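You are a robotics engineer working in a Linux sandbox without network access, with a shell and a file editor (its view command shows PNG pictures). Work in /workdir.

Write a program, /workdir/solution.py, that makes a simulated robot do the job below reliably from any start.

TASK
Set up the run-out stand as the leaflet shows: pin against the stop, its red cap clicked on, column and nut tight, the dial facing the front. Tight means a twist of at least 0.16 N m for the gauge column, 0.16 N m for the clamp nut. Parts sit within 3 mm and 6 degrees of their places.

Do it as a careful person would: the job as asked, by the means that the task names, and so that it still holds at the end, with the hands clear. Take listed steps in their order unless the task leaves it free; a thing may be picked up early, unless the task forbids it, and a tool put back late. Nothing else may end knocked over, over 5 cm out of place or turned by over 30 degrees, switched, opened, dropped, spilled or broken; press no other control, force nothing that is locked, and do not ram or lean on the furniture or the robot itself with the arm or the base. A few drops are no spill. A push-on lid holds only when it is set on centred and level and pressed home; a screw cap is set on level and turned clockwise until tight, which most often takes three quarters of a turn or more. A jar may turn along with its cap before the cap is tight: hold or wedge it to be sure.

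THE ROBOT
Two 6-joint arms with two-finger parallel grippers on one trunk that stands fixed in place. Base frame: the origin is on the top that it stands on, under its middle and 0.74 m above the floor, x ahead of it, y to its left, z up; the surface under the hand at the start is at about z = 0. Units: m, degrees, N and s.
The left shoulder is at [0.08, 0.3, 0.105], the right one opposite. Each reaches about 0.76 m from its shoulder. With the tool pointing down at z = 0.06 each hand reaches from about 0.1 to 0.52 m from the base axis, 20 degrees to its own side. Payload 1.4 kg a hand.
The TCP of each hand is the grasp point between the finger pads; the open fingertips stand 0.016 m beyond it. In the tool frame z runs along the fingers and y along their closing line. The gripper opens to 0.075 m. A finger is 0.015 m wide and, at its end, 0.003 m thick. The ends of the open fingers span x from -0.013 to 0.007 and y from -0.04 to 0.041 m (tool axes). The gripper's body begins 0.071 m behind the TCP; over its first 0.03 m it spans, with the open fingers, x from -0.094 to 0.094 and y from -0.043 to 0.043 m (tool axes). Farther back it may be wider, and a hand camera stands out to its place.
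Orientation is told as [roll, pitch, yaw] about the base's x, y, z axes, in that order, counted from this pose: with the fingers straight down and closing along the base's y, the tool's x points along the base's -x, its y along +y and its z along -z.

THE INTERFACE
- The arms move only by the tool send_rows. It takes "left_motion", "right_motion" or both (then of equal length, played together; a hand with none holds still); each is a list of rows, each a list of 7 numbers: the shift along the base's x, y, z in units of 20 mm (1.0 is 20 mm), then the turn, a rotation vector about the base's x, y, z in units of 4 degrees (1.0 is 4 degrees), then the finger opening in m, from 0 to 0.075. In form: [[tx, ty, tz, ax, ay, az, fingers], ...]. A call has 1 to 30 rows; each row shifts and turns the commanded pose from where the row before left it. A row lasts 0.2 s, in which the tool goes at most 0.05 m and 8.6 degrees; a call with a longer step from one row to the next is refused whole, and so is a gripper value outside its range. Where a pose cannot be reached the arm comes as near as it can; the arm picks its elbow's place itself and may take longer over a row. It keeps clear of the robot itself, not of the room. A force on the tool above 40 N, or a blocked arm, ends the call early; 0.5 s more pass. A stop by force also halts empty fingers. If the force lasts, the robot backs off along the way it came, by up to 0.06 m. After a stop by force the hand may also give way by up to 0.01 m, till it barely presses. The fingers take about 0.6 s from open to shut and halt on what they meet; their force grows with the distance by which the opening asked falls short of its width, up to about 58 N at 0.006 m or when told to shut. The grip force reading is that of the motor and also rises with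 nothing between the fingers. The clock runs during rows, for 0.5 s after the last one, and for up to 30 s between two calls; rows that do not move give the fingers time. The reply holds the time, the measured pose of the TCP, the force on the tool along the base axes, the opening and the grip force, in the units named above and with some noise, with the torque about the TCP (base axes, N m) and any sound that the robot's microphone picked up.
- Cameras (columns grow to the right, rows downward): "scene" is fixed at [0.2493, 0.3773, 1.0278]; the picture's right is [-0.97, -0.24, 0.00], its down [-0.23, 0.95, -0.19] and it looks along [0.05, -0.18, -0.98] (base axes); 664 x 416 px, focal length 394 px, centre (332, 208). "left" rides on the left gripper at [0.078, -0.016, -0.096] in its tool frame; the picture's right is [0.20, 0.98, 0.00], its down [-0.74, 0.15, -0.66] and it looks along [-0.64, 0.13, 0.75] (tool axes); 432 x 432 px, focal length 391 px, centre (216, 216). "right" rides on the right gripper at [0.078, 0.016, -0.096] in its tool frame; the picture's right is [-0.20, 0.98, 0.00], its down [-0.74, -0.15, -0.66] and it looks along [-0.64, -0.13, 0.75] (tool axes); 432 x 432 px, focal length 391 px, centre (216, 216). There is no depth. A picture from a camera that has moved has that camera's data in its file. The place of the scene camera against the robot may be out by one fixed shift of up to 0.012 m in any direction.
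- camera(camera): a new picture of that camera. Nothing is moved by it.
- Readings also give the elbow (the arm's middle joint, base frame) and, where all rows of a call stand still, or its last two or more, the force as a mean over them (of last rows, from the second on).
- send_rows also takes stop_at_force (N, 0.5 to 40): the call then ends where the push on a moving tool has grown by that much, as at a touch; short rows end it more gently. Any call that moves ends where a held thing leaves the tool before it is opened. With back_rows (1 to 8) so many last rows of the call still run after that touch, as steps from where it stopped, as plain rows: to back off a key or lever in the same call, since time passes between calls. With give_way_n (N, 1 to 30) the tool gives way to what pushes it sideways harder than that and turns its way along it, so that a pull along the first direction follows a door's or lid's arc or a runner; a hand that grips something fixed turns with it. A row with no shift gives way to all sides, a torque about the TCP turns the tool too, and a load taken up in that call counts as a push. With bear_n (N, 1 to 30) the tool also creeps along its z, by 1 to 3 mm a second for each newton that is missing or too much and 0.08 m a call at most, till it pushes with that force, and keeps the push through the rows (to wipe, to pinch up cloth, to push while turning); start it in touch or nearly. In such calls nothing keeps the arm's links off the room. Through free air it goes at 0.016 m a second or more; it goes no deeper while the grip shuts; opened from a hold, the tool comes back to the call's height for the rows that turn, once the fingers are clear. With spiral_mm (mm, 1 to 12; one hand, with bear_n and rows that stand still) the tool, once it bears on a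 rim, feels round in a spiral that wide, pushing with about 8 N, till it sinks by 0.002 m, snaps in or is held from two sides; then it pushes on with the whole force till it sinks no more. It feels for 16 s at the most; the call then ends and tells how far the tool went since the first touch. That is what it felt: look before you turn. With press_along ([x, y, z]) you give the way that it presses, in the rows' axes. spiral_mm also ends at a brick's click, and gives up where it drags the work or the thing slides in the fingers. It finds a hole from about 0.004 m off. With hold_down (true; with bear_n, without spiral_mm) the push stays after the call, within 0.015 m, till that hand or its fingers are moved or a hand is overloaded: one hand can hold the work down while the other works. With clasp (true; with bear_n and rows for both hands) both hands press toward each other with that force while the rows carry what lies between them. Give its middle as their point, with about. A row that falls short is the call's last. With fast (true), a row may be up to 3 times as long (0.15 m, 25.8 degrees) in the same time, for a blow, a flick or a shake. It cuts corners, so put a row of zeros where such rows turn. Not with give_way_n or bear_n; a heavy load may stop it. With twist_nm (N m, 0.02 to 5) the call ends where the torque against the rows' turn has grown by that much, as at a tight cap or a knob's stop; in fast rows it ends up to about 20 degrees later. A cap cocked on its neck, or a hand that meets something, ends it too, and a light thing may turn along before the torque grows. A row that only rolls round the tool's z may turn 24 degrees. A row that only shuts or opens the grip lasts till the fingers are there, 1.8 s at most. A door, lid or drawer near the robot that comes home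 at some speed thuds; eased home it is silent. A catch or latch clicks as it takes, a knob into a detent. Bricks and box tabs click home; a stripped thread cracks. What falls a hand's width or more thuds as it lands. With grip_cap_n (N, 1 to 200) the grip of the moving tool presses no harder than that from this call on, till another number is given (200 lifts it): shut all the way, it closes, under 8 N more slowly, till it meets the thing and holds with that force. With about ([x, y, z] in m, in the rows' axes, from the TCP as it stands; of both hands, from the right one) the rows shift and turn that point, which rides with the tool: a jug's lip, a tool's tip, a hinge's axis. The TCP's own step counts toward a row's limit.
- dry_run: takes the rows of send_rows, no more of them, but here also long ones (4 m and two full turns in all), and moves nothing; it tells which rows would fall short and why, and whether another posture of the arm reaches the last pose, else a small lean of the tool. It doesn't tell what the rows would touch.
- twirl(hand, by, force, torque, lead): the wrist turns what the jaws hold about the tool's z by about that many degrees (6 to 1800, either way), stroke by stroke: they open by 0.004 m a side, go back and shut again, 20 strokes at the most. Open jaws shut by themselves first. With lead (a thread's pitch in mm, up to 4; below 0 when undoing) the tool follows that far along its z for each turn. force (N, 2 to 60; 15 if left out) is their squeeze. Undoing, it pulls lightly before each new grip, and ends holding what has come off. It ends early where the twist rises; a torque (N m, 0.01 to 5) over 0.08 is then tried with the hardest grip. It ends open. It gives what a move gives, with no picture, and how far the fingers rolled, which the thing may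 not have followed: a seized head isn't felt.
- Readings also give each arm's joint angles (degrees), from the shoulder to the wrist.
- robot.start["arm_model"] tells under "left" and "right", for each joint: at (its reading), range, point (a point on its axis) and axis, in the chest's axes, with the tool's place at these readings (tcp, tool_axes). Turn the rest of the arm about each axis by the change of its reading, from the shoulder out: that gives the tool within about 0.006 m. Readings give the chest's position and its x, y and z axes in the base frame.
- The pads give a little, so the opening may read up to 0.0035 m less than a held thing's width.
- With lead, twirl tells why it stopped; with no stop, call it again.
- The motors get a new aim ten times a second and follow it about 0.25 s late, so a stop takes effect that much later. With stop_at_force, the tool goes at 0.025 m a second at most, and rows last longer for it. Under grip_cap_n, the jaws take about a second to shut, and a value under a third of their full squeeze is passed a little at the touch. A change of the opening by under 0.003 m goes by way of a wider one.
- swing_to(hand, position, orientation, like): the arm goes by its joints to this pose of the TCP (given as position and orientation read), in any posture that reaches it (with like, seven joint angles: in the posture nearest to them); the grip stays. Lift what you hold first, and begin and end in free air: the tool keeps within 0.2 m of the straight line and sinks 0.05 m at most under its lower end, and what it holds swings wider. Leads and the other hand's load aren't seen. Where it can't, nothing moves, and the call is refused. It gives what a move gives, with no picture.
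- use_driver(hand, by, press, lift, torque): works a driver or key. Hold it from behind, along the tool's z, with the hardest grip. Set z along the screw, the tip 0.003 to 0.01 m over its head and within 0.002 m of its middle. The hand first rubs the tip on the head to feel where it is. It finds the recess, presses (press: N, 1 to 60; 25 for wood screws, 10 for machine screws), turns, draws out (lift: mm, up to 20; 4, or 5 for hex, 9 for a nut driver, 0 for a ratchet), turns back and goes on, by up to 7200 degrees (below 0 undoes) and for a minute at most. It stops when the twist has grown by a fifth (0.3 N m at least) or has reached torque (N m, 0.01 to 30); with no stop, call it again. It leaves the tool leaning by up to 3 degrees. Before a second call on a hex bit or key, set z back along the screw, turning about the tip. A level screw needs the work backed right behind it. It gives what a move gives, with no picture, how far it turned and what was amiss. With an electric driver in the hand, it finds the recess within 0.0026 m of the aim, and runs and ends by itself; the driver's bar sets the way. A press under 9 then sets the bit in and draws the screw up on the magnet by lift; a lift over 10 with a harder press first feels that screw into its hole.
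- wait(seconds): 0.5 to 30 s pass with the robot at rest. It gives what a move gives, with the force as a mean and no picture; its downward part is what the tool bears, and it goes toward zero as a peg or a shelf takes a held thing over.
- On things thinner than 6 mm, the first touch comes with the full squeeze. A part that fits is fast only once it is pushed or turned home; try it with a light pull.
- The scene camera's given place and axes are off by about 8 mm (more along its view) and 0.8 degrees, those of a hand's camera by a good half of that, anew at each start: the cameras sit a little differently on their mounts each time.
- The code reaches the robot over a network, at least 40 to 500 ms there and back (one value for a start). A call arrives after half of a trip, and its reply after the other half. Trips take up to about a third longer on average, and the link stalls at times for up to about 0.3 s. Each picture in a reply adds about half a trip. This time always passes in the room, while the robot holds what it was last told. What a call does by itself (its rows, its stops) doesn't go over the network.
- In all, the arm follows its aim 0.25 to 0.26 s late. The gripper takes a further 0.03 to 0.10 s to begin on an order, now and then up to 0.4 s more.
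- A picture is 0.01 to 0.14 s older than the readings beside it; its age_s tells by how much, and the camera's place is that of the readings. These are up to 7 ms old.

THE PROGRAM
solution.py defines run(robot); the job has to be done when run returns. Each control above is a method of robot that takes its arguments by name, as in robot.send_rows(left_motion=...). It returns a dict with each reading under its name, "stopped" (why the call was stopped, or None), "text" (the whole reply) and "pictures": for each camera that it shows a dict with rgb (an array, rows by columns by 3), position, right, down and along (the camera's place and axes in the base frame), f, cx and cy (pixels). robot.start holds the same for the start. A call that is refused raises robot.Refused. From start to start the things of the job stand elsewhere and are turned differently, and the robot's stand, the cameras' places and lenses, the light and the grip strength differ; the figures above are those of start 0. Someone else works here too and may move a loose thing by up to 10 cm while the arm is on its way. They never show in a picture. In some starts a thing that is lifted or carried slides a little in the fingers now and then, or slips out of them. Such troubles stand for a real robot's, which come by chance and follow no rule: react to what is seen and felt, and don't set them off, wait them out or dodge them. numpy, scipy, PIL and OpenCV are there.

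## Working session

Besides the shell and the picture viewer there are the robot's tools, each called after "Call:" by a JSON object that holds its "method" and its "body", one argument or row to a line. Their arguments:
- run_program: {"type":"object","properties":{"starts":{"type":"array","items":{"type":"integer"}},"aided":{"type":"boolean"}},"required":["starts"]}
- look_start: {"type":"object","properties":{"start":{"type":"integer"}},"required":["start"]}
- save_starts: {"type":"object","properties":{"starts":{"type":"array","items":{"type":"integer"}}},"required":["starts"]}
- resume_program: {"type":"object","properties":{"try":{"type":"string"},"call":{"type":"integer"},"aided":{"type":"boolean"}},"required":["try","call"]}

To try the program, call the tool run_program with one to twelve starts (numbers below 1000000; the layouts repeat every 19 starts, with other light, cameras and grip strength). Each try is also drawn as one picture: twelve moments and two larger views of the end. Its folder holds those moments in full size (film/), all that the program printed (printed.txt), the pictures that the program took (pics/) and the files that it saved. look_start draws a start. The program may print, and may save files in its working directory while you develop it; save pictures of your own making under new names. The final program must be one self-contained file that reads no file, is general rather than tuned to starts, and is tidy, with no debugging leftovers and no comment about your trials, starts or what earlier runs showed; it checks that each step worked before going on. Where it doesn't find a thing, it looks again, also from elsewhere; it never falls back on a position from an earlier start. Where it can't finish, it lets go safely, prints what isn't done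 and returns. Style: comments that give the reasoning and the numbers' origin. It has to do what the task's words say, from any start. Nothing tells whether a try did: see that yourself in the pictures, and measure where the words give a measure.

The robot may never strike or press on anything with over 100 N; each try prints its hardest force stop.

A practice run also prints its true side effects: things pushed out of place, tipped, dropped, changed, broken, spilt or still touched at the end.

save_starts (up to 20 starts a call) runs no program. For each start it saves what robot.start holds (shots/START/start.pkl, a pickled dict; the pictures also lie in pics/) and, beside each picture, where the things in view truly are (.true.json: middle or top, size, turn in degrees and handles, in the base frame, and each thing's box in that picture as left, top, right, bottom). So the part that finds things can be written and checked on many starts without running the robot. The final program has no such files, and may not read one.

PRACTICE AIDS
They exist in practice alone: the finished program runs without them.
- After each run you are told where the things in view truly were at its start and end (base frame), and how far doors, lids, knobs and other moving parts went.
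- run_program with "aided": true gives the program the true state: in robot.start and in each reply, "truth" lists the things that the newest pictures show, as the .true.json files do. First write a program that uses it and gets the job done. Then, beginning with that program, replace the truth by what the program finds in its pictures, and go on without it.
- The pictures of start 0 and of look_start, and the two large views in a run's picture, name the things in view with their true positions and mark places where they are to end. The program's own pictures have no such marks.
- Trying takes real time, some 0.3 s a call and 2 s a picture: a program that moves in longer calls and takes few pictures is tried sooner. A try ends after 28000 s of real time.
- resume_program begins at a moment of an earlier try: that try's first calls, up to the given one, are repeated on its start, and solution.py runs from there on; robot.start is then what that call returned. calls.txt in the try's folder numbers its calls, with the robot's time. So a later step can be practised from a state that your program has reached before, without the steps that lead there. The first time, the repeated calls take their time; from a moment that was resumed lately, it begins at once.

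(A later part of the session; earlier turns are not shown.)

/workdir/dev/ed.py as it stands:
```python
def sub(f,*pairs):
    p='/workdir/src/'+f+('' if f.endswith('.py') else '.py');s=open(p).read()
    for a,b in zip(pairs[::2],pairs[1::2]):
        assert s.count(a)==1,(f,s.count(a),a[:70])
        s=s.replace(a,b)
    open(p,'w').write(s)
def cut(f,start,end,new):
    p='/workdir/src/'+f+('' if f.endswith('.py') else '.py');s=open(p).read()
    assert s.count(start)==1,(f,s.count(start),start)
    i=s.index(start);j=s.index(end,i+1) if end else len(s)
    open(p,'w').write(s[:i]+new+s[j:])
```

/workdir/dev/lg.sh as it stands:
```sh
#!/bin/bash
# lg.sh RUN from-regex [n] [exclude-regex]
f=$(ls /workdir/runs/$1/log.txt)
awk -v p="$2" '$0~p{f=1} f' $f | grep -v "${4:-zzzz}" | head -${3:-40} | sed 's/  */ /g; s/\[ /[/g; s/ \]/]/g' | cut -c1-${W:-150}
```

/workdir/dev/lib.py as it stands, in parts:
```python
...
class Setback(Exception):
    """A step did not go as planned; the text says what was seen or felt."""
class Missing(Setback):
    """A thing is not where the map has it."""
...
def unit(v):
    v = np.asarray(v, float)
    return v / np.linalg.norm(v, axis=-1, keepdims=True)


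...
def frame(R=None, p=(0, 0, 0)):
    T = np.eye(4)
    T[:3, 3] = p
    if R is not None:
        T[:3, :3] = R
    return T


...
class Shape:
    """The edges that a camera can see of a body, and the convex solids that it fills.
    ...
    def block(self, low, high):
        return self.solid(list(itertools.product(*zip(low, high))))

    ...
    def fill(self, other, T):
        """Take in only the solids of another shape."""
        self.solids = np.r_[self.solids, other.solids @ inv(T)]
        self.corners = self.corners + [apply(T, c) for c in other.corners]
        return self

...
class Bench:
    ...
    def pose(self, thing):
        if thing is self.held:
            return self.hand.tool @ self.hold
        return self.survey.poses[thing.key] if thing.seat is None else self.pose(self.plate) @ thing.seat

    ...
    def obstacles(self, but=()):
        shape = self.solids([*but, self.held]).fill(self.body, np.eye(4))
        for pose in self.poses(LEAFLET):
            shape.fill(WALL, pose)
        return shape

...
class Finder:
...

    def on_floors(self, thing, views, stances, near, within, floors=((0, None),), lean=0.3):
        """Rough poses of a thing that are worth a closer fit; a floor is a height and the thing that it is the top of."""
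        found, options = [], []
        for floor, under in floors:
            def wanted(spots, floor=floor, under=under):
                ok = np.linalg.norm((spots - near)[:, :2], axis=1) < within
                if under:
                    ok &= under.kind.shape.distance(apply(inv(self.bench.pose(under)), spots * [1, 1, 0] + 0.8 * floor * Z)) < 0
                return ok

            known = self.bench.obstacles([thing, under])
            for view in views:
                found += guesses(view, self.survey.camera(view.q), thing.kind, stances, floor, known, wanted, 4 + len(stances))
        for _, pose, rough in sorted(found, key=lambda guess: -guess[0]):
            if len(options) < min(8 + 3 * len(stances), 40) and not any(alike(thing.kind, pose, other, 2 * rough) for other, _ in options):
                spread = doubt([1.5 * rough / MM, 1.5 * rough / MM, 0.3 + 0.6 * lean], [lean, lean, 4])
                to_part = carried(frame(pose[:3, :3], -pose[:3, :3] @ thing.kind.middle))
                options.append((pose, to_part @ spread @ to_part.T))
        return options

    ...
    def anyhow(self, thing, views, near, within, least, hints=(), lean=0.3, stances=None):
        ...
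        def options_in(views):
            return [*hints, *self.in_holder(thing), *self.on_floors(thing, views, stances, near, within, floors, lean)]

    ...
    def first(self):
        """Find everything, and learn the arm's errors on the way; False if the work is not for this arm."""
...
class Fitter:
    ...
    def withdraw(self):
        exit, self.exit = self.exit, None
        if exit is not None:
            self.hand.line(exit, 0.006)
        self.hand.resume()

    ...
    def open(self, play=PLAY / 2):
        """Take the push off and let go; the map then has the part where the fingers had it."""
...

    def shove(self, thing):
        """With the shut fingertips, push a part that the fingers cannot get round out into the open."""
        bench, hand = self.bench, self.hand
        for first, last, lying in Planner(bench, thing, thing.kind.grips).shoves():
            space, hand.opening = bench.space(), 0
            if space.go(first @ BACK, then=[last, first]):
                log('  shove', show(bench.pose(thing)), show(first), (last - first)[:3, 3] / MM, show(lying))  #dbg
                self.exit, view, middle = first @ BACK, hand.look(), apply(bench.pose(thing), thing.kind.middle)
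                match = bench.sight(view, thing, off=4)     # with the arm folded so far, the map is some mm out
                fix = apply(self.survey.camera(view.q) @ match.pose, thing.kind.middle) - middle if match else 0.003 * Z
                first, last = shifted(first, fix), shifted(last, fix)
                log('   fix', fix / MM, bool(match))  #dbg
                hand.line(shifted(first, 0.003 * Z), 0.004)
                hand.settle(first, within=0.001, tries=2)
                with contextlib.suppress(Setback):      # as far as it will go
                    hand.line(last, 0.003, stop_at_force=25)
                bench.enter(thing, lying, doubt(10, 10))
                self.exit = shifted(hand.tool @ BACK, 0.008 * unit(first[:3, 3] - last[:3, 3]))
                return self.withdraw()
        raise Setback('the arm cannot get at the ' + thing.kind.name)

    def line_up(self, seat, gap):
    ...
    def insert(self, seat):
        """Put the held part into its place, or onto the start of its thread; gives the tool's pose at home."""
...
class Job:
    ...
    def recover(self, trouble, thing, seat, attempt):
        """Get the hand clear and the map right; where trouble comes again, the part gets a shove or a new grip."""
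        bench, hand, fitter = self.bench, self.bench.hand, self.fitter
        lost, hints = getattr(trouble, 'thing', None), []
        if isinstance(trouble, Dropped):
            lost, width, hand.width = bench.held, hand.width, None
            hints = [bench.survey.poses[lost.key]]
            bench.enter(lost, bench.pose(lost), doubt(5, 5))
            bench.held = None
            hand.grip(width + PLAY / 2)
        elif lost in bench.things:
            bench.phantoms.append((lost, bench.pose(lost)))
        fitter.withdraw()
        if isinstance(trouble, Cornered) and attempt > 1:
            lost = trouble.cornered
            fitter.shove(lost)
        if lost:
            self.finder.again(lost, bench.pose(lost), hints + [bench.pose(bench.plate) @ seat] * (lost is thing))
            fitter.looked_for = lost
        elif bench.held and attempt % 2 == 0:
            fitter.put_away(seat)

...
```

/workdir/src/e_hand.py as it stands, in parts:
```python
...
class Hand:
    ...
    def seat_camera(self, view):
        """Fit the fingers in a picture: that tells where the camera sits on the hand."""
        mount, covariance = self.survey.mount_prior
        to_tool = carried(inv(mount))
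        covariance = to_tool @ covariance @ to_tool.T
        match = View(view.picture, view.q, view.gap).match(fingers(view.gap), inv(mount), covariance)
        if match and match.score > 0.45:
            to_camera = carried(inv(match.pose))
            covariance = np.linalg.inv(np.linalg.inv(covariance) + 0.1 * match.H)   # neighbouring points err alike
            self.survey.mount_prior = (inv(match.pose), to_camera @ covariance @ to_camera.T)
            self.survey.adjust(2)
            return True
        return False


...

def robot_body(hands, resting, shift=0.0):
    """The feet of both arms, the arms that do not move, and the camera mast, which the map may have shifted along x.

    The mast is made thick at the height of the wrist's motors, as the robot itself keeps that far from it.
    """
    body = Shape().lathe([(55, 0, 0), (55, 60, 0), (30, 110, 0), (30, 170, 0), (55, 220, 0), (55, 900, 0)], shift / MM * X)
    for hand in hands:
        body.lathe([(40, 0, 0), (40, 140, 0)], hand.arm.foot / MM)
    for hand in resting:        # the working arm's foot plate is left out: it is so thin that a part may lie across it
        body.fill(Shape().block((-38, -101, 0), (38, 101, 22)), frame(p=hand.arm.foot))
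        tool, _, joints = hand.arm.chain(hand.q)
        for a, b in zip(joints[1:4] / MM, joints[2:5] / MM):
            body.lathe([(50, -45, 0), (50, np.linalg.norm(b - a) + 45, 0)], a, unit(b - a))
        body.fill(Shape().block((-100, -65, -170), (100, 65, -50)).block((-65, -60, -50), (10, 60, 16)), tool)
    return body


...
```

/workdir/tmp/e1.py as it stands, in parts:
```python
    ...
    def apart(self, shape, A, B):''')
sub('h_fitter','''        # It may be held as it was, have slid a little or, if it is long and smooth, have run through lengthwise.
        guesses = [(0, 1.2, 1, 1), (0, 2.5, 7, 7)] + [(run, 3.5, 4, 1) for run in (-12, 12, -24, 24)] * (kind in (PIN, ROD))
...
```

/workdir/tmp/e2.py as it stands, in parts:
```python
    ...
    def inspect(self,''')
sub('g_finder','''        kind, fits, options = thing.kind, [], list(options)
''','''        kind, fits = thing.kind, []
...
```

```bash
cd /workdir; grep -n "^WALL\|^LEAFLET" -B1 -A2 src/b_parts.py; python - <<'E'
import sys; sys.path.insert(0,'dev')
from ed import *
sub('e_hand','''    for hand in resting:        # the working arm's foot plate is left out: it is so thin that a part may lie across it
        body.fill(Shape().block((-38, -101, 0), (38, 101, 22)), frame(p=hand.arm.foot))
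''','''    for hand in resting:
        body.fill(FOOT_PLATE, frame(p=hand.arm.foot))
''','''def robot_body(hands, resting, shift=0.0):
''','''FOOT_PLATE = Shape().block((-38, -101, 0), (38, 101, 22))       # with a margin; it is so thin that a part may lie across it


def robot_body(hands, resting, shift=0.0):
''')
sub('g_finder','''floors=((0, None),), lean=0.3):
        """Rough poses of a thing that are worth a closer fit; a floor is a height and the thing that it is the top of."""
''','''floors=((0, None),), lean=0.3, thorough=False):
        """Rough poses of a thing that are worth a closer fit; a floor is a height and the thing that it is the top of.

        Only a thorough search takes in the arm's foot plate, whose edges are easily taken for a part's.
        """
''','''            known = self.bench.obstacles([thing, under])
''','''            known = self.bench.obstacles([thing, under]).fill(Shape() if thorough else FOOT_PLATE, frame(p=self.hand.arm.foot))
''','''*self.on_floors(thing, views, stances, near, within, floors, lean)]''','''*self.on_floors(thing, views, stances, near, within, floors, lean, within > 0.5)]''')
sub('h_fitter','''    def shove(self, thing):
        """With the shut fingertips, push a part that the fingers cannot get round out into the open."""''','''    def shove(self, thing):
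        """With the shut fingertips, push a part that the fingers cannot get round out into the open, if there is a way."""''',
'''        raise Setback('the arm cannot get at the ' + thing.kind.name)
''','''        raise Missing(thing)        # out of all reach, it was more likely something else that was taken for it
''')
E
grep -n "class Missing" -B8 -A22 src/*.py | cut -d- -f3- | head -60
```

```text
167-
168:WALL = Shape().block((-900, 90, 0), (900, 300, 900))      # in the leaflet's frame: nothing behind it is safe
169-ROUND = 24
170-LYING, ON_EDGE, OVER = about(Y, 90), about(X, 90), about(Y, 180)
--
172-HOLDER = Kind('holder', gauge_holder(), 2)
173:LEAFLET = Kind('leaflet', leaflet())
174-VEE = Kind('vee block', vee_block(), 2, falls=[LYING, ON_EDGE, OVER], depth=9,
175-           grips=grips((0, 0, 26), 44, STEEP, 5) + grips((0, 0, 22), 26, STEEP, 5, 90, cost=0.5)
X, Y, Z = np.eye(3)
DOWN = np.diag([-1.0, 1.0, -1.0])       # the tool's axes at orientation [0, 0, 0]


class Setback(Exception):
    """A step did not go as planned; the text says what was seen or felt."""


src/a_geometry.py:24:class Missing(Setback):
    """A thing is not where the map has it."""

    def __init__(self, thing):
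        super().__init__('the %s is not where it was' % thing.kind.name)
        self.thing = thing


class Cornered(Setback):
    """The fingers cannot get round a thing where it lies."""

    def __init__(self, thing):
        super().__init__('no grip on the %s is within reach' % thing.kind.name)
        self.cornered = thing


class Dropped(Setback):
    """The fingers have lost what they held."""


class GivenUp(Exception):
    """A step has failed too often."""
```

```bash
cd /workdir; python - <<'E'
import sys; sys.path.insert(0,'dev')
from ed import *
sub('g_finder','within > 0.5)]','within == self.REACH)]')
sub('h_fitter','''out into the open, if there is a way."""''','''out into the open; False if there is no way."""''',
'''        raise Missing(thing)        # out of all reach, it was more likely something else that was taken for it
''','''        return False
''','''0.008 * unit(first[:3, 3] - last[:3, 3]))
                return self.withdraw()
''','''0.008 * unit(first[:3, 3] - last[:3, 3]))
                self.withdraw()
                return True
''')
sub('i_job','''            fitter.shove(lost)
''','''            if not fitter.shove(lost):      # out of all reach, it may well be something else that was taken for it
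                bench.phantoms.append((lost, bench.pose(lost)))
''')
E
for s in 34 24 28 38; do echo == $s; grep -n "STEP 10\|located dial\|located gauge arm\|centre\|insert dial" runs/032_start$s/log.txt | cut -d: -f2- | cut -c1-190; done
```

```text
== 34
[2436]   located gauge arm 2 [ 0.64  0.65 -2.23  3.98 -0.27  0.25] TRUE [ 0.4 -0.1 -1.5]/1/4 [-10.0, -33.0]
[2914] STEP 10 dial gauge  t=1824
[2926]   located gauge arm 2 [-1.58  0.46  1.38 -1.35 -0.76 -2.85] TRUE [-1.8  0.5 -0.5]/-2/2 [-10.0, -74.0]
[2983]   insert dial gauge 0 short -0.8 False
[2986]      centre 0.00 off 1.2 True [ 0.34 -0.71 -0.54 -0.01  0.09 -0.4 ] [-0.8  0.6  1. ] TRUE [ 0.4 -0.1 -0.5]/1/2
[2991]      centre -0.40 off 1.5 True [ 0.17 -0.9  -0.73  0.19  0.1  -0.19] [-0.7  0.2  2.9] TRUE [ 0.4 -0.1 -0.5]/1/2
[2995]      centre -0.80 off 1.3 True [-0.52  0.41 -0.04  0.14 -0.05  0.1 ] [-1.1 -0.3 -1. ] TRUE [ 0.4 -0.1 -0.5]/1/2
[3000]      centre -1.20 off 1.3 True [-0.2  -0.23 -0.1   0.14  0.05  0.01] [-0.6  0.  -2.1] TRUE [ 0.4 -0.1 -0.5]/1/2
[3005]      centre -1.60 off 1.4 True [-0.66  0.26 -0.37  0.13  0.09  0.13] [ 1.1  0.4 -0.2] TRUE [ 0.4 -0.1 -0.5]/1/2
[3008]      centre -2.00 off 1.4 True [-0.53  0.37 -0.35  0.11  0.25  0.09] [-1.6 -0.7 -2.9] TRUE [ 0.4 -0.1 -0.5]/1/2
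[3013]      centre -2.40 off 1.3 True [-0.42  0.98  0.86  0.07  0.41  0.17] [-1.8 -0.8 -2.5] TRUE [ 0.4 -0.1 -0.5]/1/2
[3017]      centre -2.80 off 0.9 True [-0.67  0.85  0.1   0.15  0.44  0.18] [-0.1  0.9  0.2] TRUE [ 0.4 -0.1 -0.5]/1/2
[3022]      centre -3.20 off 0.6 True [-0.44  0.26 -0.44  0.28  0.43  0.05] [ 0.4 -0.5  0.4] TRUE [-0.4  0.6 -0.5]/0/2
[3040]   located dial gauge 2 [ 3.75 -0.38 -0.51 -0.27  0.15 -1.24] TRUE [3.9 0.6 0.3]/-1/1 [-10.0, -74.0]
[3040] STEP 10 dial gauge the dial gauge does not sit right t=1909
[3067]   located gauge arm 2 [ 1.81  0.54 -0.84  1.93 -0.87  2.18] TRUE [ 1.8 -0.  -0.5]/3/2 [-10.0, -74.0]
[3083]      centre 0.00 off 3.8 True [ 0.79 -3.15 -0.12 -0.25 -0.19 -0.37] [-1.1 -1.2  0.4] TRUE [ 1.8 -0.  -0.5]/3/2
[3089]      centre -0.94 off 3.2 True [-0.36 -2.05  0.05 -0.46  0.   -0.07] [ 0.3 -0.3  0.8] TRUE [ 1.   0.6 -0.5]/2/2
[3095]      centre -1.74 off 1.6 True [-1.01 -0.97  0.01 -0.24  0.19  0.11] [ 0.  -1.8  0.6] TRUE [ 0.4 -0.1 -0.5]/1/2
[3100]      centre -2.14 off -0.2 True [-2.06  0.24 -0.17 -0.3   0.2   0.34] [ 1.4 -2.3  3.5] TRUE [-0.4  0.6 -0.5]/0/2
[3118]   located dial gauge 2 [ 0.06 -0.81 -0.35 -0.87 -0.86 -0.09] TRUE [-0.4  0.4  0.3]/0/1 [-10.0, -74.0]
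== 24
[1563]   located gauge arm 2 [ 0.44  0.23 -1.69  4.1  -0.6  -0.23] TRUE [-0.6 -0.1 -1.5]/0/4 [-150.0, -167.0]
[2020] STEP 10 dial gauge  t=1094
[2027]   located gauge arm 2 [-5.44  0.33  1.57 -2.26 -0.68 -8.55] TRUE [-5.9  0.9 -0.5]/-9/2 [-153.0, 108.0]
[2086]   insert dial gauge 0 short 1.2 False
[2091]      centre 0.00 off -4.3 True [ 1.87  1.49 -0.07  0.54 -0.44  0.31] [0.2 2.3 1.2] TRUE [-2.  -0.4 -0.5]/-3/2
[2098]      centre 1.00 off -3.3 True [ 1.08  0.89 -0.04  0.31 -0.23  0.31] [-1.6  3.1  0.8] TRUE [-1.5  0.4 -0.5]/-2/2
[2105]      centre 1.82 off -1.4 True [-0.35  0.17 -0.13 -0.02  0.27  0.22] [-1.1  1.7  0.6] TRUE [-0.6 -0.1 -0.5]/0/2
[2110]      centre 2.22 off 0.9 True [-1.62 -0.91 -0.27 -0.35  0.59  0.11] [ 0.   2.4 -0.2] TRUE [ 0.8  0.2 -0.5]/1/2
[2115]      centre 1.82 off 1.4 True [-1.68 -1.16 -0.25 -0.38  0.62  0.07] [-1.5  2.3  0.1] TRUE [ 0.8  0.2 -0.5]/1/2
[2119]      centre 1.42 off 1.4 True [-1.36 -0.64 -0.57 -0.35  0.67  0.15] [-1.5  1.8 -0.4] TRUE [ 0.8  0.2 -0.5]/1/2
[2124]      centre 1.02 off 1.3 True [-1.24 -0.53 -0.51 -0.32  0.65  0.16] [-2.1  0.9  0.2] TRUE [ 0.8  0.2 -0.5]/1/2
[2129]      centre 0.62 off 1.3 True [-1.99 -0.65 -0.22 -0.27  0.26  0.07] [ 0.5  0.9 -0.2] TRUE [ 0.8  0.2 -0.5]/1/2
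[2133]      centre 0.22 off 1.1 True [-1.09  0.24 -0.8  -0.19  0.3   0.2 ] [-2.1  1.3 -0.3] TRUE [ 0.8  0.2 -0.5]/1/2
[2138]      centre -0.18 off 0.5 True [-0.62  0.63 -0.83 -0.14  0.27  0.19] [-3.2  0.7 -0.6] TRUE [ 0.8  0.2 -0.5]/0/2
[2156]   located dial gauge 2 [ 0.33  0.75 -0.2   3.84 -0.04  0.55] TRUE [-0.4 -1.8 -0.8]/0/5 [-153.0, 108.0]
[2156] STEP 10 dial gauge the dial gauge does not sit right t=1185
[2192]   located gauge arm 2 [-0.61  0.25 -1.17  1.73 -0.73  0.03] TRUE [-0.1  0.7 -0.5]/0/2 [-153.0, 108.0]
[2210]      centre 0.00 off 0.8 True [-1.88  0.38  1.02 -0.2   0.1   0.29] [-2.1  1.4  5.3] TRUE [-0.1  0.7 -0.5]/0/2
[2218]      centre -0.40 off 0.9 True [-1.71  0.16  0.74  0.11  0.11  0.33] [-3.4  2.1  9.1] TRUE [-0.1  0.7 -0.5]/0/2
[2227]      centre -0.80 off 0.4 True [-1.01  1.15  0.73  0.09  0.14  0.55] [-2.2  1.   6.8] TRUE [-0.1  0.7 -0.5]/0/2
[2253]   located dial gauge 2 [-0.45 -0.31  0.02 -0.11  1.21  0.73] TRUE [ 0.7 -0.1  0.3]/1/1 [-153.0, 108.0]
== 28
[1813]   located gauge arm 2 [ 0.25  0.22 -1.99  3.92  0.13 -0.03] TRUE [ 0.3 -0.1 -1.6]/0/4 [-68.0, -144.0]
[2232] STEP 10 dial gauge  t=1333
[2244]   located gauge arm 2 [-2.05  0.39  1.39 -1.52 -0.06 -2.75] TRUE [-1.7  0.9 -0.6]/-3/2 [-69.0, 169.0]
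[2363]   insert dial gauge 0 short 5.6 False
[2448]   insert dial gauge 1 short 3.3 False
[2529]   insert dial gauge 2 short 1.9 False
[2539]      centre 0.00 off -6.1 True [ 1.13  4.03  1.71  0.91 -0.19  0.87] [-3.6  3.9  4.2] TRUE [-2.5  0.3 -0.6]/-5/2
[2549]      centre 1.00 off -4.6 True [ 0.49  2.84  1.46  0.72 -0.17  0.72] [-3.   3.   3.4] TRUE [-2.5  0.3 -0.6]/-4/2
[2558]      centre 2.00 off -3.7 True [-0.38  2.08  0.4   0.39 -0.01  0.61] [-5.4  4.4  4.5] TRUE [-1.7  0.9 -0.6]/-3/2
[2568]      centre 2.93 off -2.7 True [-0.99  1.28 -0.01  0.19  0.15  0.37] [-4.   3.7  3.7] TRUE [-1.1  0.1 -0.6]/-2/2
[2578]      centre 3.60 off -1.6 True [-1.36  0.39 -0.34  0.01  0.4   0.15] [-5.6  5.3  3.9] TRUE [-1.1  0.1 -0.6]/-1/2
[2588]      centre 4.00 off -0.4 True [-1.77 -0.65 -1.18 -0.24  0.65 -0.1 ] [-6.6  6.5  4.2] TRUE [-0.3  0.7 -0.6]/-1/2
[2613]   located dial gauge 2 [-0.22  0.66 -0.55  3.34  0.02  0.97] TRUE [-0.5 -1.3 -0.8]/0/4 [-69.0, 169.0]
[2613] STEP 10 dial gauge the dial gauge does not sit right t=1519
[2656]   located gauge arm 2 [-0.12  0.31 -0.55  2.46  0.46 -0.07] TRUE [-0.3  0.7 -0.6]/-1/2 [-69.0, 169.0]
[2678]      centre 0.00 off -0.0 True [-0.84 -0.44  0.7   0.03 -0.12  0.27] [-3.8  1.4  6.8] TRUE [-0.3  0.7 -0.6]/0/2
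[2705]   located dial gauge 2 [-1.04 -0.85  0.13 -0.23  1.39  0.71] TRUE [-0.3  0.1  0.2]/0/1 [-69.0, 169.0]
== 38
[1915]   located gauge arm 2 [ 0.16  0.38 -1.88  3.92  0.27 -0.05] TRUE [ 0.  -0.2 -1.6]/0/4 [21.0, -149.0]
[2479] STEP 10 dial gauge  t=1537
[2490]   located gauge arm 2 [-4.93  0.34  1.24 -1.67 -1.09 -7.88] TRUE [-5.3  0.2 -0.6]/-8/2 [20.0, 151.0]
[2601]   insert dial gauge 0 short -1.3 False
[2608]      centre 0.00 off -5.5 True [ 0.03  3.06  0.57  1.05 -0.68  0.04] [-1.9  3.2  0.2] TRUE [-3.1 -0.2 -0.6]/-4/2
[2618]      centre 1.00 off -0.2 True [-1.44 -0.61  0.95 -0.06 -0.13 -0.2 ] [-2.1  1.8 -0.7] TRUE [ 0.  -0.2 -0.6]/0/2
[2645]   located dial gauge 2 [ 1.26 -0.36 -0.24  1.53  0.32 -1.59] TRUE [ 1.  -1.7  0.2]/-2/2 [20.0, 151.0]
[2645] STEP 10 dial gauge the dial gauge does not sit right t=1645
[2684]   located gauge arm 2 [ 0.6   0.39 -0.71  2.43  0.95  1.13] TRUE [ 0.  -0.2 -0.6]/1/2 [20.0, 151.0]
[2705]      centre 0.00 off 0.7 True [-1.    0.67  0.27  0.11  0.4  -0.13] [-1.9  0.3  0.2] TRUE [ 0.  -0.2 -0.6]/0/2
[2711]      centre -0.40 off 0.4 True [-0.85  0.61  0.2   0.1   0.43  0.24] [-0.4 -0.2  1.6] TRUE [ 0.  -0.2 -0.6]/0/2
[2738]   located dial gauge 2 [ 0.36 -1.24 -0.28 -0.88 -0.21  0.28] TRUE [-0.6 -0.1  0.2]/0/0 [20.0, 151.0]
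```

```bash
cd /workdir; W=170 dev/lg.sh 032_start36 'STEP 4' 110 'tempered\|slide level\|plate score' | head -120
```

```text
[760] STEP 4 red cap t=380
[761] plan red cap direct 4.7
[766] pick red cap [-5.8 0. 17.9] [180. 40. 180.] [-65. 2. 112. 29. -5. -4.]
[767] sight red cap score 0.76 len 87 [-2.42 -0.03 -0.46 -0.24 0.05 -0.27] 87
[771] gripped 0.0342 59.1 [1.56 -0.21 0.22 0.13 -0.01 -0.04]
[774] hold score 0.65 len 58 [0.48 0.75 -1.83 -0.43 -0.63 -0.03] tilt 0.8 z 21.9 [(0, 20)] 88
[785] hold score 0.60 len 58 [0.11 -0.09 -0.14 0.1 -0.02 -0.05] tilt 89.3 z 56.0 [(90, 56)] 89
[786] miss [9.36 3.16 5.88 0.29 -0.57 -0.85]
[791] hold score 0.66 len 58 [-1.26 -0.19 2.79 0.17 -3.12 -0.06] SLID tilt 86.8 z 58.7 [(90, 62)] 91
[791] miss [-1.22 2.68 3.92 2.3 -1.85 1.94]
[798] hold score 0.67 len 58 [0.08 -0.01 -0.09 0.07 0.1 -0.05] tilt 89.7 z 61.5 [(93, 65)] 93
[798] miss [-0.83 -0.87 0.41 0.05 -0.04 -0.29]
[817] slide push 5 short 6.6 [0.6 -0.5 -0.6] [0.4 0.3 -0.2] [-2.6 -3.3 -0.6]
[819] slide push 10 short 5.7 [0.2 -0.2 -0.3] [0.2 0.3 -0.3] [-4.6 -4.1 -0.8]
[819] insert red cap 0 False False
[837] slide push 5 short 6.6 [1.3 -1.2 1.] [0.6 0.1 -0.1] [-2.7 -3.5 -0.3]
[840] slide push 10 short 5.8 [0.4 -0.4 -0.3] [0.4 0.1 -0.2] [-4.2 -5.2 -1.1]
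[840] insert red cap 1 False False
[856] slide push 5 short 6.1 [1.2 -1.1 -2.1] [0.6 0.1 -0.3] [-2.9 -1.7 -0.1]
[858] slide push 10 short 5.5 [0.7 -0.7 -2.] [0.6 0.1 -0.3] [-5. -4.7 0.6]
[858] insert red cap -1 False False
[861] hold score 0.67 len 58 [0.08 0.02 -0.11 0.04 -0.06 -0.04] tilt 89.5 z 57.6 [(93, 61)] 95
[861] miss [-4.75 -3.75 4.09 0.48 0.05 -0.02]
[864] hold score 0.67 len 58 [0.04 -0.02 -0.07 0.07 0.01 -0.04] tilt 89.9 z 62.0 [(93, 65)] 97
[864] miss [0.33 0.64 -0.45 0.27 0.22 0.17]
[878] slide push 5 short 7.2 [0.6 -0.5 -0.8] [0.1 -0.3 -0.] [-1.4 -2.3 -1.3]
[880] slide push 10 short 5.8 [0.1 -0.1 0.] [0. -0.1 -0.5] [-4.6 -5.5 -0.1]
[883] slide push 10 short 5.6 [0.4 -0.3 -1.8] [0.5 0. -0.4] [-3.7 -4.8 -0.6]
[883] insert red cap -2 False False
[895] slide push 5 short 7.0 [1.3 -1.2 0.] [0.8 0. 0.1] [-1.5 -1.6 -0.7]
[898] slide push 10 short 6.2 [1.3 -1.2 0.6] [0.8 0.2 -0.4] [-4.5 -3.9 0.3]
[898] insert red cap 2 False False
[914] slide push 5 short 6.8 [0.9 -0.8 -1.5] [0.6 -0.1 0.1] [-1.2 -0.9 -0.1]
[917] slide push 10 short 6.0 [0.9 -0.9 -1.7] [0.4 -0. -0.4] [-3.5 -2.7 -0.3]
[917] insert red cap 0 False False
[932] slide push 5 short 6.4 [0.9 -0.8 -1.3] [0.4 -0.1 0.2] [-2.1 -2.2 -0.9]
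[935] slide push 10 short 5.4 [1.6 -1.4 -0.4] [0. -0.2 -0.3] [-3.9 -5.3 -0.6]
[935] insert red cap -3 False False
[937] STEP 4 red cap the cap does not go over the pin t=486
[944] hold score 0.67 len 58 [-0.02 -0.05 -0.03 -0.03 -0.09 0.04] tilt 90.0 z 59.9 [(93, 63)] 99
[944] miss [8.63 5.7 1.91 0.22 0.12 0.22]
[949] hold score 0.65 len 58 [-0.01 -0.04 -0.05 0. -0. 0.02] tilt 89.9 z 61.3 [(93, 65)] 101
[949] miss [-0.14 -0.44 0.23 -0.13 -0.26 -0.18]
[965] slide push 5 short 6.0 [1. -0.9 -1.] [1. 0.2 -0.] [-3.8 -3. 0.4]
[968] slide push 10 short 5.5 [1.5 -1.4 0.2] [0.6 0.2 -0.4] [-4.7 -4.2 -0.4]
[968] insert red cap 0 False False
[987] slide push 5 short 6.3 [0.2 -0.2 -2.2] [0.5 -0.1 -0.4] [-2.7 -1.5 -0.6]
[990] slide push 10 short 5.9 [0.4 -0.4 -1.7] [0.6 -0.1 -0.4] [-4.1 -5.1 -0.7]
[990] insert red cap 1 False False
[1002] slide push 5 short 7.3 [-0.2 0.2 -0.8] [0.1 0.1 -0.2] [-2.2 -0.2 0.1]
[1005] slide push 10 short 5.7 [0. -0. -0.4] [-0. 0.2 -0.3] [-5.4 -5.5 -0.2]
[1008] slide push 10 short 4.8 [-0.2 0.1 -1.2] [0. 0.3 -0.1] [-7.1 -9.2 1.6]
[1008] insert red cap -1 False False
[1011] hold score 0.66 len 58 [0.02 -0.02 -0.05 -0.03 0.02 0.03] tilt 90.5 z 58.8 [(94, 62)] 103
[1012] miss [-3.46 -4.61 2.89 -0.26 0.69 0.08]
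[1015] hold score 0.66 len 58 [-0.01 -0.05 -0.05 0. -0.02 0.02] tilt 90.0 z 61.3 [(93, 65)] 105
[1015] miss [-0.23 0.79 0.01 0.19 0.34 0.12]
[1035] slide push 5 short 6.2 [0.6 -0.5 -1.9] [0.7 -0.1 -0.1] [-2.1 -0.7 -0.8]
[1037] slide push 10 short 5.4 [0.9 -0.8 -1.5] [0.8 0. -0.5] [-3.1 -4.8 -1.5]
[1037] insert red cap -2 False False
[1057] slide push 5 short 6.4 [0.8 -0.8 -1.9] [0.7 -0.1 -0.1] [-2.4 -1.9 -0.8]
[1059] slide push 10 short 5.8 [0.8 -0.8 -1.8] [0.7 0. -0.6] [-5. -3.5 -0.2]
[1059] insert red cap 2 False False
[1073] slide push 5 short 7.1 [-0.2 0.2 -1.2] [0.5 -0.1 -0.3] [-2.4 -1.7 -1.2]
[1076] slide push 10 short 6.0 [0.2 -0.1 -0.5] [0.2 -0.2 -0.5] [-4. -2.9 -0.7]
[1079] slide push 10 short 5.6 [-0.7 0.6 -1.8] [0.2 -0.2 -0.5] [-5.2 -7.2 -0.2]
[1079] insert red cap 0 False False
[1097] slide push 5 short 6.4 [0. -0. -1.3] [0.6 -0.2 -0.3] [-2.6 -2.6 0.3]
[1099] slide push 10 short 5.2 [0.4 -0.4 -1.3] [0.6 -0.2 -0.5] [-5. -4. -0.4]
[1102] slide push 10 short 4.6 [0.1 -0.1 -1.4] [0.4 -0.2 -0.4] [-5.4 -7.5 -0.1]
[1102] insert red cap -3 False False
[1104] STEP 4 red cap the cap does not go over the pin t=572
[1130] set down [351.3 69. 23.4] [0. 0. 0.] False cost 10
[1131] hold score 0.65 len 54 [0.09 0.14 -0.22 0.27 -0. -0.27] tilt 0.6 z 44.8 [(4, 46)] 107
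[1149] seat vee block score 0.70 len 146 off 1.7 [0.12 -0.63 -2.77 -3.41 0.82 -0.66] 109
[1150] seat vee block score 0.79 len 124 off 0.6 [-0.23 0.04 -0.83 -0.19 0.68 -0.3] 111
[1150] seat end stop score 0.88 len 61 off 2.7 [-1.56 -0.09 -0.35 -0.45 -0.71 1.39] 113
[1151] seat test pin score 0.79 len 111 off 1.1 [-0.22 -0.34 0.78 -1.1 1.18 0.] 115
[1151] doubtful []
[1151] plan red cap direct 4.2
[1158] pick red cap [-5.8 0. 17.9] [180. 40. 180.] [-36. -9. 117. 35. 4. 7.]
[1158] sight red cap score 0.81 len 40 [-1.58 -0.67 -2.23 -0.68 -0.11 -0.01] 116
[1167] gripped 0.0339 59.3 [1.58 0.33 -0. -0.03 -0.11 0.13]
[1169] hold score 0.67 len 55 [0.16 0.62 -1.73 -0.4 -0.3 0.02] tilt 0.7 z 44.9 [(0, 45)] 117
[1187] hold score 0.60 len 58 [0.22 -0.06 -0.25 -0.05 -0. 0.06] tilt 89.6 z 57.8 [(90, 58)] 118
[1187] miss [10.58 4.18 4.43 -0.08 -0.57 -0.24]
[1193] hold score 0.60 len 58 [0.25 -0.05 -0.27 -0.08 0.03 0.08] tilt 89.8 z 62.2 [(90, 62)] 120
[1193] miss [-0.7 0.61 -0.27 0.35 0.31 0.2]
[1220] slide push 5 short 8.0 [0.5 -0.4 -1.] [0.7 0.2 -0.1] [-2.5 -2.5 1.]
[1224] slide push 10 short 7.0 [0.9 -0.8 0.1] [0.8 0.2 -0.4] [-5.6 -6.9 -1.2]
[1226] slide push 10 short 6.4 [0.3 -0.3 -1.] [0.2 -0. -0.1] [-8. -8.6 1.8]
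[1226] insert red cap 0 False False
[1247] slide push 5 short 8.0 [1.2 -1. -0.1] [0.5 0. -0.1] [-2.1 -2.4 0.1]
[1249] slide push 10 short 6.6 [0.6 -0.5 -0.7] [0.3 0. -0.4] [-5.1 -8.1 -0.1]
[1252] slide push 10 short 6.1 [0.2 -0.2 -1.6] [0.3 0. -0.3] [-7.5 -8.4 0.4]
[1252] insert red cap 1 False False
[1269] slide push 5 short 7.7 [0.4 -0.4 0.8] [0.5 0.3 -0.2] [-0.5 -0.4 0.3]
[1273] slide push 5 short 5.4 [-0.5 0.5 1.4] [-0.2 0.5 -0.3] [0. -2.4 -0.9]
[1276] slide push 5 short 2.7 [-0.7 0.6 0.7] [-0.3 0.3 -0.3] [-0.2 -2.3 0.4]
[1286] slide push 5 short -2.1 [0.3 -0.2 1.3] [0.6 0. -0.] [-1.4 -1. -0.2]
[1289] slide push 10 short -2.6 [0.3 -0.2 0.7] [0.5 0.2 -0.4] [-2.9 -1.7 -0.3]
[1293] slide push 15 short -4.7 [0.3 -0.3 0.2] [0.5 0.8 -0.4] [-7.2 -8.3 -0.1]
[1296] KEYS {'heard': 'snap'}
[1296] slide push 15 short -5.9 [1.1 -1. 0.5] [0.6 0.5 -0.4] [-8.6 -8.8 0.7]
[1296] insert red cap -1 True True
[1311] seat red cap score 0.82 len 65 off 1.7 [0.29 -0.36 -0.77 -0.01 -3.52 -0.02] 123
[1317] seat red cap score 0.86 len 93 off 0.5 [0.11 -0.24 -0.49 0.2 0.01 -0.] 125
[1317] located red cap 2 [0.58 -0.15 -0.72 0.16 -1.47 -0.1] TRUE [-2. -1. -0.1]/-90/90 [-127.0, -172.0]
[1323] seat vee block score 0.71 len 144 off 1.5 [-0.09 -0.56 -2.55 -3.21 1.09 -0.67] 127
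[1324] seat vee block score 0.82 len 122 off 0.5 [-0.09 -0.03 -0.57 0.09 0.11 -0.21] 129
```

```bash
cd /workdir; grep -n "STEP\|truly\|found.*TRUE\|located\|STOP" runs/032_start34/log.txt | sed -n '14,200p' | grep -v "torque" | cut -d: -f2- | cut -c1-200
```

```text
[ 562] STEP 0 vee block  t=281
[ 622] STEP 1 vee block  t=317
[ 693] STEP 2 end stop  t=368
[ 834]    STOP  [ 1.  -4.4  8.9] 0.0153
[ 875]   located end stop 1 [-0.31 -0.47  3.37 -8.57 -9.68 -2.83] TRUE [-5.4 -7.4  6.9]/-89/19 [-48.0, -33.0]
[ 875] STEP 2 end stop the end stop does not sit right t=466
[ 934] STEP 3 test pin  t=508
[1028] STEP 3 test pin the test pin is not where it was t=580
[1179]   found test pin [ 326. -163.   64.] TRUE [([0.327, -0.157, 0.069], -135.0, 99)] 118
[1205]   truly [([0.327, -0.157, 0.069], -135.0, 99)]
[1329]    STOP right hand out of reach, approached as far as the arm can [-0.9 -1.  -0.6] 0.0217
[1352] STEP 4 red cap  t=788
[1527]   located red cap 2 [ 0.33  0.   -0.4   0.2  -2.42 -0.11] TRUE [-0.8  0.3 -0.1]/-89/90 [-48.0, -33.0]
[1527] STEP 5 gauge column  t=897
[1534] STEP 5 gauge column the gauge column is not where it was t=903
[1916]   found gauge column [ 516. -224.   45.] TRUE [([0.522, -0.219, 0.045], -48.0, 0)] 169
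[1916]   truly [([0.522, -0.219, 0.045], -48.0, 0)]
[2172]   located red cap 2 [ 0.32  0.05 -0.07  0.72 -2.    0.09] TRUE [-0.8  0.3 -0.1]/-89/90 [-10.0, -33.0]
[2172] STEP 6 height sleeve  t=1375
[2300] STEP 7 guide rod  t=1446
[2368] STEP 8 gauge arm  t=1490
[2436]   located gauge arm 2 [ 0.64  0.65 -2.23  3.98 -0.27  0.25] TRUE [ 0.4 -0.1 -1.5]/1/4 [-10.0, -33.0]
[2436] STEP 9 clamp nut  t=1549
[2442] STEP 9 clamp nut the clamp nut is not where it was t=1556
[2459]   found clamp nut [ 502. -267.    9.] TRUE [([0.513, -0.264, 0.01], -31.0, 0)] 226
[2459]   truly [([0.513, -0.264, 0.01], -31.0, 0)]
[2914]   located red cap 2 [ 0.3   0.13  0.2   1.32 -1.47  0.02] TRUE [-0.1  1.  -0.1]/-90/90 [-10.0, -74.0]
[2914] STEP 10 dial gauge  t=1824
[2926]   located gauge arm 2 [-1.58  0.46  1.38 -1.35 -0.76 -2.85] TRUE [-1.8  0.5 -0.5]/-2/2 [-10.0, -74.0]
[3040]   located dial gauge 2 [ 3.75 -0.38 -0.51 -0.27  0.15 -1.24] TRUE [3.9 0.6 0.3]/-1/1 [-10.0, -74.0]
[3040] STEP 10 dial gauge the dial gauge does not sit right t=1909
[3060]   located red cap 2 [ 0.2   0.    0.15  0.64 -1.34  0.11] TRUE [-0.1  1.  -0.1]/-90/90 [-10.0, -74.0]
[3067]   located gauge arm 2 [ 1.81  0.54 -0.84  1.93 -0.87  2.18] TRUE [ 1.8 -0.  -0.5]/3/2 [-10.0, -74.0]
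[3118]   located dial gauge 2 [ 0.06 -0.81 -0.35 -0.87 -0.86 -0.09] TRUE [-0.4  0.4  0.3]/0/1 [-10.0, -74.0]
[3138]   located red cap 2 [ 0.21  0.01  0.1   0.66 -1.19  0.  ] TRUE [-0.1  1.  -0.1]/-90/90 [-10.0, -74.0]
```

```bash
cd /workdir; W=190 dev/lg.sh 032_start34 'STEP 2 end stop  ' 135 'tempered\|slide level' | head -135
```

```text
[693] STEP 2 end stop t=368
[693] plan end stop direct 2.7
[702] pick end stop [0. 0. 46.] [180. 40. 180.] [65. -29. 125. 71. -41. -76.]
[703] sight end stop score 0.81 len 183 [-1.15 1.14 0.9 0.44 0.59 -1.31] 60
[707] gripped 0.0153 60.3 [-1.25 0.68 0.59 0.01 0.07 0.08]
[710] hold score 0.80 len 123 [-0.07 -0.46 -1.15 1.5 0.49 2.] tilt 0.7 z 46.6 [(0, 45)] 61
[724] hold score 0.73 len 126 [0.35 -0.16 -0.38 -0.38 -0.32 -0.07] tilt 0.9 z 63.6 [(1, 66)] 62
[724] plate score 0.65 len 282 [2.64 -1.52 -1.19 0.33 -0.05 -0.52] 63
[724] miss [3.83 0.19 -7.51 0.5 -0.5 -0.72]
[731] hold score 0.81 len 128 [0.06 -0.13 -1.5 -0. 2.67 0.81] SLID tilt 2.9 z 57.6 [(0, 59)] 64
[731] plate score 0.69 len 265 [1.1 -1.09 -1.23 0.24 0.1 -0.31] 65
[731] miss [0.83 3.55 -1.37 1.81 -1.95 1.25]
[734] hold score 0.79 len 116 [0.05 -0.15 -0.1 0.09 0.15 0.39] tilt 0.7 z 56.8 [(3, 58)] 66
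[734] plate score 0.71 len 259 [0.75 -0.48 -0.86 0.36 0.14 -0.21] 67
[734] miss [0.19 0.55 -0.29 -0.07 -0.42 0.76]
[743] slide push 5 short 10.6 [0.8 2.6 0.] [-0.2 0.3 -0.1] [-0.3 -1.2 -0.7]
[746] slide push 10 short 10.3 [0.8 0.6 -0.] [-0.3 0.2 0.2] [0.7 0.5 1.9]
[749] slide push 15 short 9.3 [0.5 0.3 -0.] [-0.2 0.1 0.2] [-2.1 -1.8 8.2]
[750] hold score 0.83 len 97 [0.17 -0.17 -0.42 0.14 0.25 0.52] tilt 0.4 z 50.7 [(4, 54)] 68
[750] insert end stop 0 short 9.2 False
[754] hold score 0.79 len 126 [-0.1 -0.17 -0.13 -0.07 0.07 0.18] tilt 1.1 z 63.3 [(4, 65)] 69
[754] plate score 0.72 len 243 [1.33 -1.84 -2.01 0.11 0.43 -0.53] 70
[754] miss [-4.08 -2.22 -7.42 -0.8 0.98 -0.25]
[762] hold score 0.81 len 116 [0.07 -0.06 -0.09 0.14 -0.12 0.1] tilt 0.3 z 55.7 [(3, 57)] 71
[762] plate score 0.70 len 255 [1.61 -1.01 -1.09 0.18 0. -0.27] 72
[762] miss [0.51 -0.15 0.52 0.15 0.09 0.49]
[779] slide push 5 short 8.0 [-0.6 -0.1 0.] [-0.2 0. 0.2] [-5.7 -5.5 13.4]
[781] slide push 10 short 7.9 [-0.5 -1. 0.] [-0.1 -0.2 0.3] [-2.9 -1.4 10.6]
[783] slide push 15 short 6.1 [-0.9 -1.8 0.] [-0.1 -0.4 0.4] [-4.9 -2.7 13.7]
[785] slide push 15 short 5.2 [-1.6 -1.3 0.] [0. -0.6 0.3] [-5.5 -4.4 13.1]
[786] hold score 0.81 len 79 [0.21 -0.05 -0.49 0.09 0.23 0.2] tilt 1.3 z 46.6 [(3, 52)] 73
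[834] KEYS {'the right tool went since the first touch': [-0.007, -0.0008, 0.0005]}
[834] STOP [1. -4.4 8.9] 0.0153
[841] slide push 5 short 4.7 [-0.2 -0.5 0.] [-0.3 -0.3 -0.1] [-3.8 -4.6 16.2]
[843] slide push 10 short 3.4 [-0.7 -0.6 0.] [-0.3 -0.3 0.1] [-7.1 -9.2 23.5]
[845] slide push 10 short 3.4 [-0.6 -0.6 0.] [-0.4 -0.4 0.1] [-6.1 -8.7 21.7]
[847] slide push 15 short 1.6 [-2.1 -1. 0.] [-0.1 -0.7 -0.1] [-5.3 -9.2 23.7]
[850] slide push 15 short -0.0 [-2.6 -1.4 0.] [-0.1 -0.5 -0.] [-6.2 -10.5 26.4]
[851] hold score 0.75 len 76 [0.35 -0.22 -0.75 0.1 0.45 0.38] tilt 8.2 z 40.5 [(12, 52)] 74
[851] insert end stop 1 short -0.5 False
[863] plate score 0.73 len 289 [0.61 -1.28 -2.02 -0.23 -0.01 -0.28] 75
[863] seat end stop score 0.64 len 93 off 9.7 [-0.12 -1.5 1.98 -11.91 -3.01 0.59] 76
[869] plate score 0.77 len 496 [1.55 -1.29 -1.25 0.07 -0.26 -0.45] 77
[869] seat end stop score 0.66 len 138 off 6.0 [-1.1 -0.05 4.14 -8.75 -9.86 -2.94] 78
[875] plate score 0.68 len 332 [0.35 1.14 0.47 0.69 0.06 -0.06] 79
[875] seat end stop score 0.16 len 132 off 5.6 [-0.59 1.01 3.76 -2.72 -0.38 -1.69] 80
[875] located end stop 1 [-0.31 -0.47 3.37 -8.57 -9.68 -2.83] TRUE [-5.4 -7.4 6.9]/-89/19 [-48.0, -33.0]
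[875] STEP 2 end stop the end stop does not sit right t=466
[881] plate score 0.71 len 581 [0.84 -1.59 -1.47 0.06 -0.27 -0.36] 81
[881] seat vee block score 0.82 len 188 off 0.8 [0.44 -0.19 0.78 0.54 -1.36 -0.53] 82
[881] plate score 0.71 len 581 [0.84 -1.59 -1.47 0.06 -0.27 -0.36] 83
[881] seat vee block score 0.79 len 185 off 0.5 [0.19 -0.12 0.4 0.06 -1.44 -1.27] 84
[881] doubtful []
[881] plan end stop direct 0.1
[887] pick end stop [0. 0. 46.] [180. 10. 180.] [49. -9. 104. 65. 10. 7.]
[888] sight end stop score 0.75 len 130 [2.19 -2.18 1.73 -3.97 -2.55 2.21] 85
[893] gripped 0.0152 60.0 [1.06 -0.38 -0.17 -0.11 -0.06 0.08]
[897] hold score 0.80 len 94 [0.59 -0.23 -1.57 0.64 -1.43 1.42] SLID tilt 18.4 z 69.2 [(19, 70)] 86
[903] hold score 0.64 len 109 [0.44 0.02 -0.16 -0. -0.8 -0.18] tilt 0.7 z 68.1 [(1, 70)] 87
[903] plate score 0.68 len 371 [0.33 0.26 0.17 0.52 0.42 -0.1] 88
[903] miss [-0.53 0.48 -10.42 -0.27 0.63 -0.1]
[906] hold score 0.73 len 108 [0.42 -0. -0.17 -0.13 -0.72 -0.63] tilt 0.5 z 58.6 [(0, 60)] 89
[906] plate score 0.70 len 355 [0.82 0.71 0.6 0.64 0.28 -0.18] 90
[906] miss [0.09 0.08 -0.59 0.06 -0.28 -0.68]
[924] insert end stop 0 short -2.9 False
[929] plate score 0.74 len 352 [1.87 -0.79 0.32 0.29 0.09 -0.11] 91
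[929] seat end stop score 0.78 len 132 off 0.5 [-0.02 -0.43 0.16 -0.16 -0.28 0.3] 92
[933] plate score 0.76 len 674 [0.77 0.11 0.32 0.25 -0.2 0.07] 93
[933] seat vee block score 0.84 len 196 off 0.5 [0.34 -0.17 0.6 0.44 -1.03 -0.21] 94
[933] plate score 0.76 len 674 [0.77 0.11 0.32 0.25 -0.2 0.07] 95
[933] seat vee block score 0.76 len 228 off 0.5 [-0.08 0.26 0.08 0.3 -0.66 -0.61] 96
[934] plate score 0.76 len 674 [0.77 0.11 0.32 0.25 -0.2 0.07] 97
[934] seat end stop score 0.81 len 86 off 0.9 [0.54 -0.72 -0.8 -1.12 0.08 0.35] 98
[934] doubtful []
[934] STEP 3 test pin t=508
[934] plan test pin direct 1.4
[940] pick test pin [-5.8 0. 77.6] [180. 75. 180.] [72. -40. 153. -8. 17. 5.]
[940] sight holder score 0.58 len 50 [-0.17 0.63 -0.85 0.26 -0.11 0.02] 99
[941] sight test pin score 0.82 len 116 [2.79 0.67 1.06 0.2 -0.14 -1.3] 100
[947] gripped 0.0113 59.8 [1.3 0.26 0. -0.07 -0.23 -0.03]
[948] drawn 12 [0.5 1.7 -3.6] [0.12 -0.05 -0.01]
[951] drawn 52 [0.7 0.1 -2.1] [-0.01 0.01 0.03]
[953] hold score 0.87 len 67 [0.29 -0.22 -1.69 0.1 0.19 -0.05] SLID tilt 1.0 z 133.2 [(0, 133)] 101
[972] hold score 0.76 len 70 [-6.53 -0.02 9.6 0.3 -6.9 -1.08] SLID tilt 82.5 z 69.9 [(89, 84)] 102
[972] plate score 0.76 len 167 [-0.23 -1.54 -0.52 -0.11 -0.17 -0.09] 103
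[972] miss [-6. 5.76 9.79 5.48 5.49 -1.27]
[980] hold score 0.72 len 73 [-2.53 -0.09 1.33 0.16 0.28 -0.15] SLID tilt 90.5 z 67.7 [(96, 84)] 104
[980] plate score 0.71 len 189 [-1.09 -1.88 -0.26 -0.15 -0.01 0.07] 105
[980] miss [-1.01 2.54 1.66 0.01 -0.29 -0.14]
[986] hold score 0.71 len 76 [-1.53 0.07 -0.86 -0.03 -0.56 -0.12] tilt 89.9 z 70.3 [(96, 86)] 106
[986] plate score 0.70 len 201 [-0.59 -1.68 -0.41 -0.24 -0.5 0.19] 107
[986] miss [0.49 1.98 -0.33 0.16 0.19 -0.12]
[989] hold score 0.74 len 74 [-0.35 -0.29 2.65 0.07 4.47 0.61] SLID tilt 94.5 z 67.9 [(96, 86)] 108
[989] plate score 0.66 len 196 [-1.48 -1.28 0.04 -0.07 -0.13 -0.06] 109
[989] miss [1.47 -0.92 -3.62 -2.91 -3.05 0.49]
[996] hold score 0.76 len 73 [-0.6 -0.04 -0.2 0.04 -0.72 0.03] tilt 89.6 z 70.5 [(92, 89)] 110
[996] plate score 0.68 len 201 [-1.09 -1.64 -0.2 -0.04 -0.03 0.15] 111
[996] miss [0.66 -0.41 0.07 0.53 0.53 0.46]
[1007] insert test pin 0 short -1.8 False
[1014] slide push 5 short -9.4 [-1.5 -1.4 1.9] [-0.7 -1.1 -0.4] [2. 0.1 -0.8]
[1019] plate score 0.74 len 299 [-0.31 -2.55 0.19 0.25 0.17 0.08] 112
[1019] seat test pin score 0.46 len 138 off 2.1 [-0.66 -0.69 -0.81 -0.48 -2.12 0.01] 113
[1023] plate score 0.66 len 626 [-0.55 0.87 0.13 0.22 -0.28 0.22] 114
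[1023] seat test pin score 0.52 len 46 off 10.0 [-2.96 0.66 -0.09 -3.17 -0.8 -0.] 115
[1028] plate score 0.75 len 658 [1.2 -0.34 -0.72 0.13 0.2 0.05] 116
[1028] seat test pin score 0.45 len 155 off 5.9 [-7.66 0.42 -1.59 -0.25 1.44 0.01] 117
[1028] STEP 3 test pin the test pin is not where it was t=580
[1044] rank test pin 2 14 [0.4, 0.34] [284.2 -112.6 61.9] [-179.2 83.3 133.3]
[1074] rank test pin 5 14 [0.47, 0.46, 0.34, 0.31] [278.4 -106.3 64.8] [179.2 80.8 131.6]
[1092] rank test pin 2 15 [0.45] [283.9 -114.6 60.4] [-177.1 86. 133.7]
[1104] rank test pin 7 13 [0.51, 0.42, 0.42, 0.38] [383.1 -204.8 22.8] [12.1 86.2 140.3]
[1128] rank test pin 2 14 [0.47, 0.37, 0.24] [289.2 -67.7 23.] [82.7 61.7 29.1]
[1143] rank test pin 3 31 [0.61, 0.59, 0.58, 0.53] [265.9 -115.2 95.7] [-120.2 45.4 -148.9]
[1179] rank test pin 2 32 [0.65, 0.63, 0.58, 0.57] [273.1 -115.1 85.1] [-158.6 72.1 160.2]
[1179] found test pin [326. -163. 64.] TRUE [([0.327, -0.157, 0.069], -135.0, 99)] 118
[1179] sight test pin score 0.70 len 107 [-0.74 0.21 -0.46 0.06 0.26 -2.93] 119
[1180] way round test pin -0.6
[1192] sight test pin score 0.50 len 25 [0.9 -0.9 -0.06 0.43 0.19 -0.11] 120
[1192] way round test pin -0.6
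[1196] sight test pin score 0.63 len 77 [-2.42 1.75 1.41 0.8 -0.16 0.43] 121
[1196] way round test pin 5.9
[1199] sight test pin score 0.43 len 24 [-0.54 0.92 0.13 0.01 -0.07 0.16] 122
[1200] way round test pin 5.9
[1205] sight test pin score 0.48 len 41 [1.08 -2.69 0.61 0.38 -0. -0.42] 123
[1205] truly [([0.327, -0.157, 0.069], -135.0, 99)]
[1205] plan test pin direct 4.1
[1213] pick test pin [-9.4 0. 70.6] [0. 70. 0.] [20. -0. 92. 78. -1. 65.]
[1214] sight test pin score 0.38 len 60 [-0.09 1.57 0.43 0.31 -0.28 0.49] 124
[1214] sight test pin score 0.78 len 83 [-5.09 1.8 10.75 4.35 -0.83 1.4] 125
[1216] sight test pin score 0.81 len 65 [1.56 0.44 -6.53 0.26 -0.5 -0.03] 126
[1222] gripped 0.0107 59.8 [-0.65 -0.02 -0.14 -0.15 -0.04 0.19]
[1225] hold score 0.65 len 48 [0.08 0.04 0.51 0.12 -1.51 0.39] tilt 103.2 z 80.1 [(99, 82)] 127
[1234] hold score 0.82 len 54 [2.91 -0.37 0.75 0.18 -1.19 -0.02] SLID tilt 89.9 z 78.3 [(87, 83)] 128
[1234] plate score 0.71 len 283 [0.36 -3.34 -2.62 -0.1 -0.41 -0.55] 129
[1234] miss [-0.06 -6.09 -10.64 0.22 -0.09 0.44]
```

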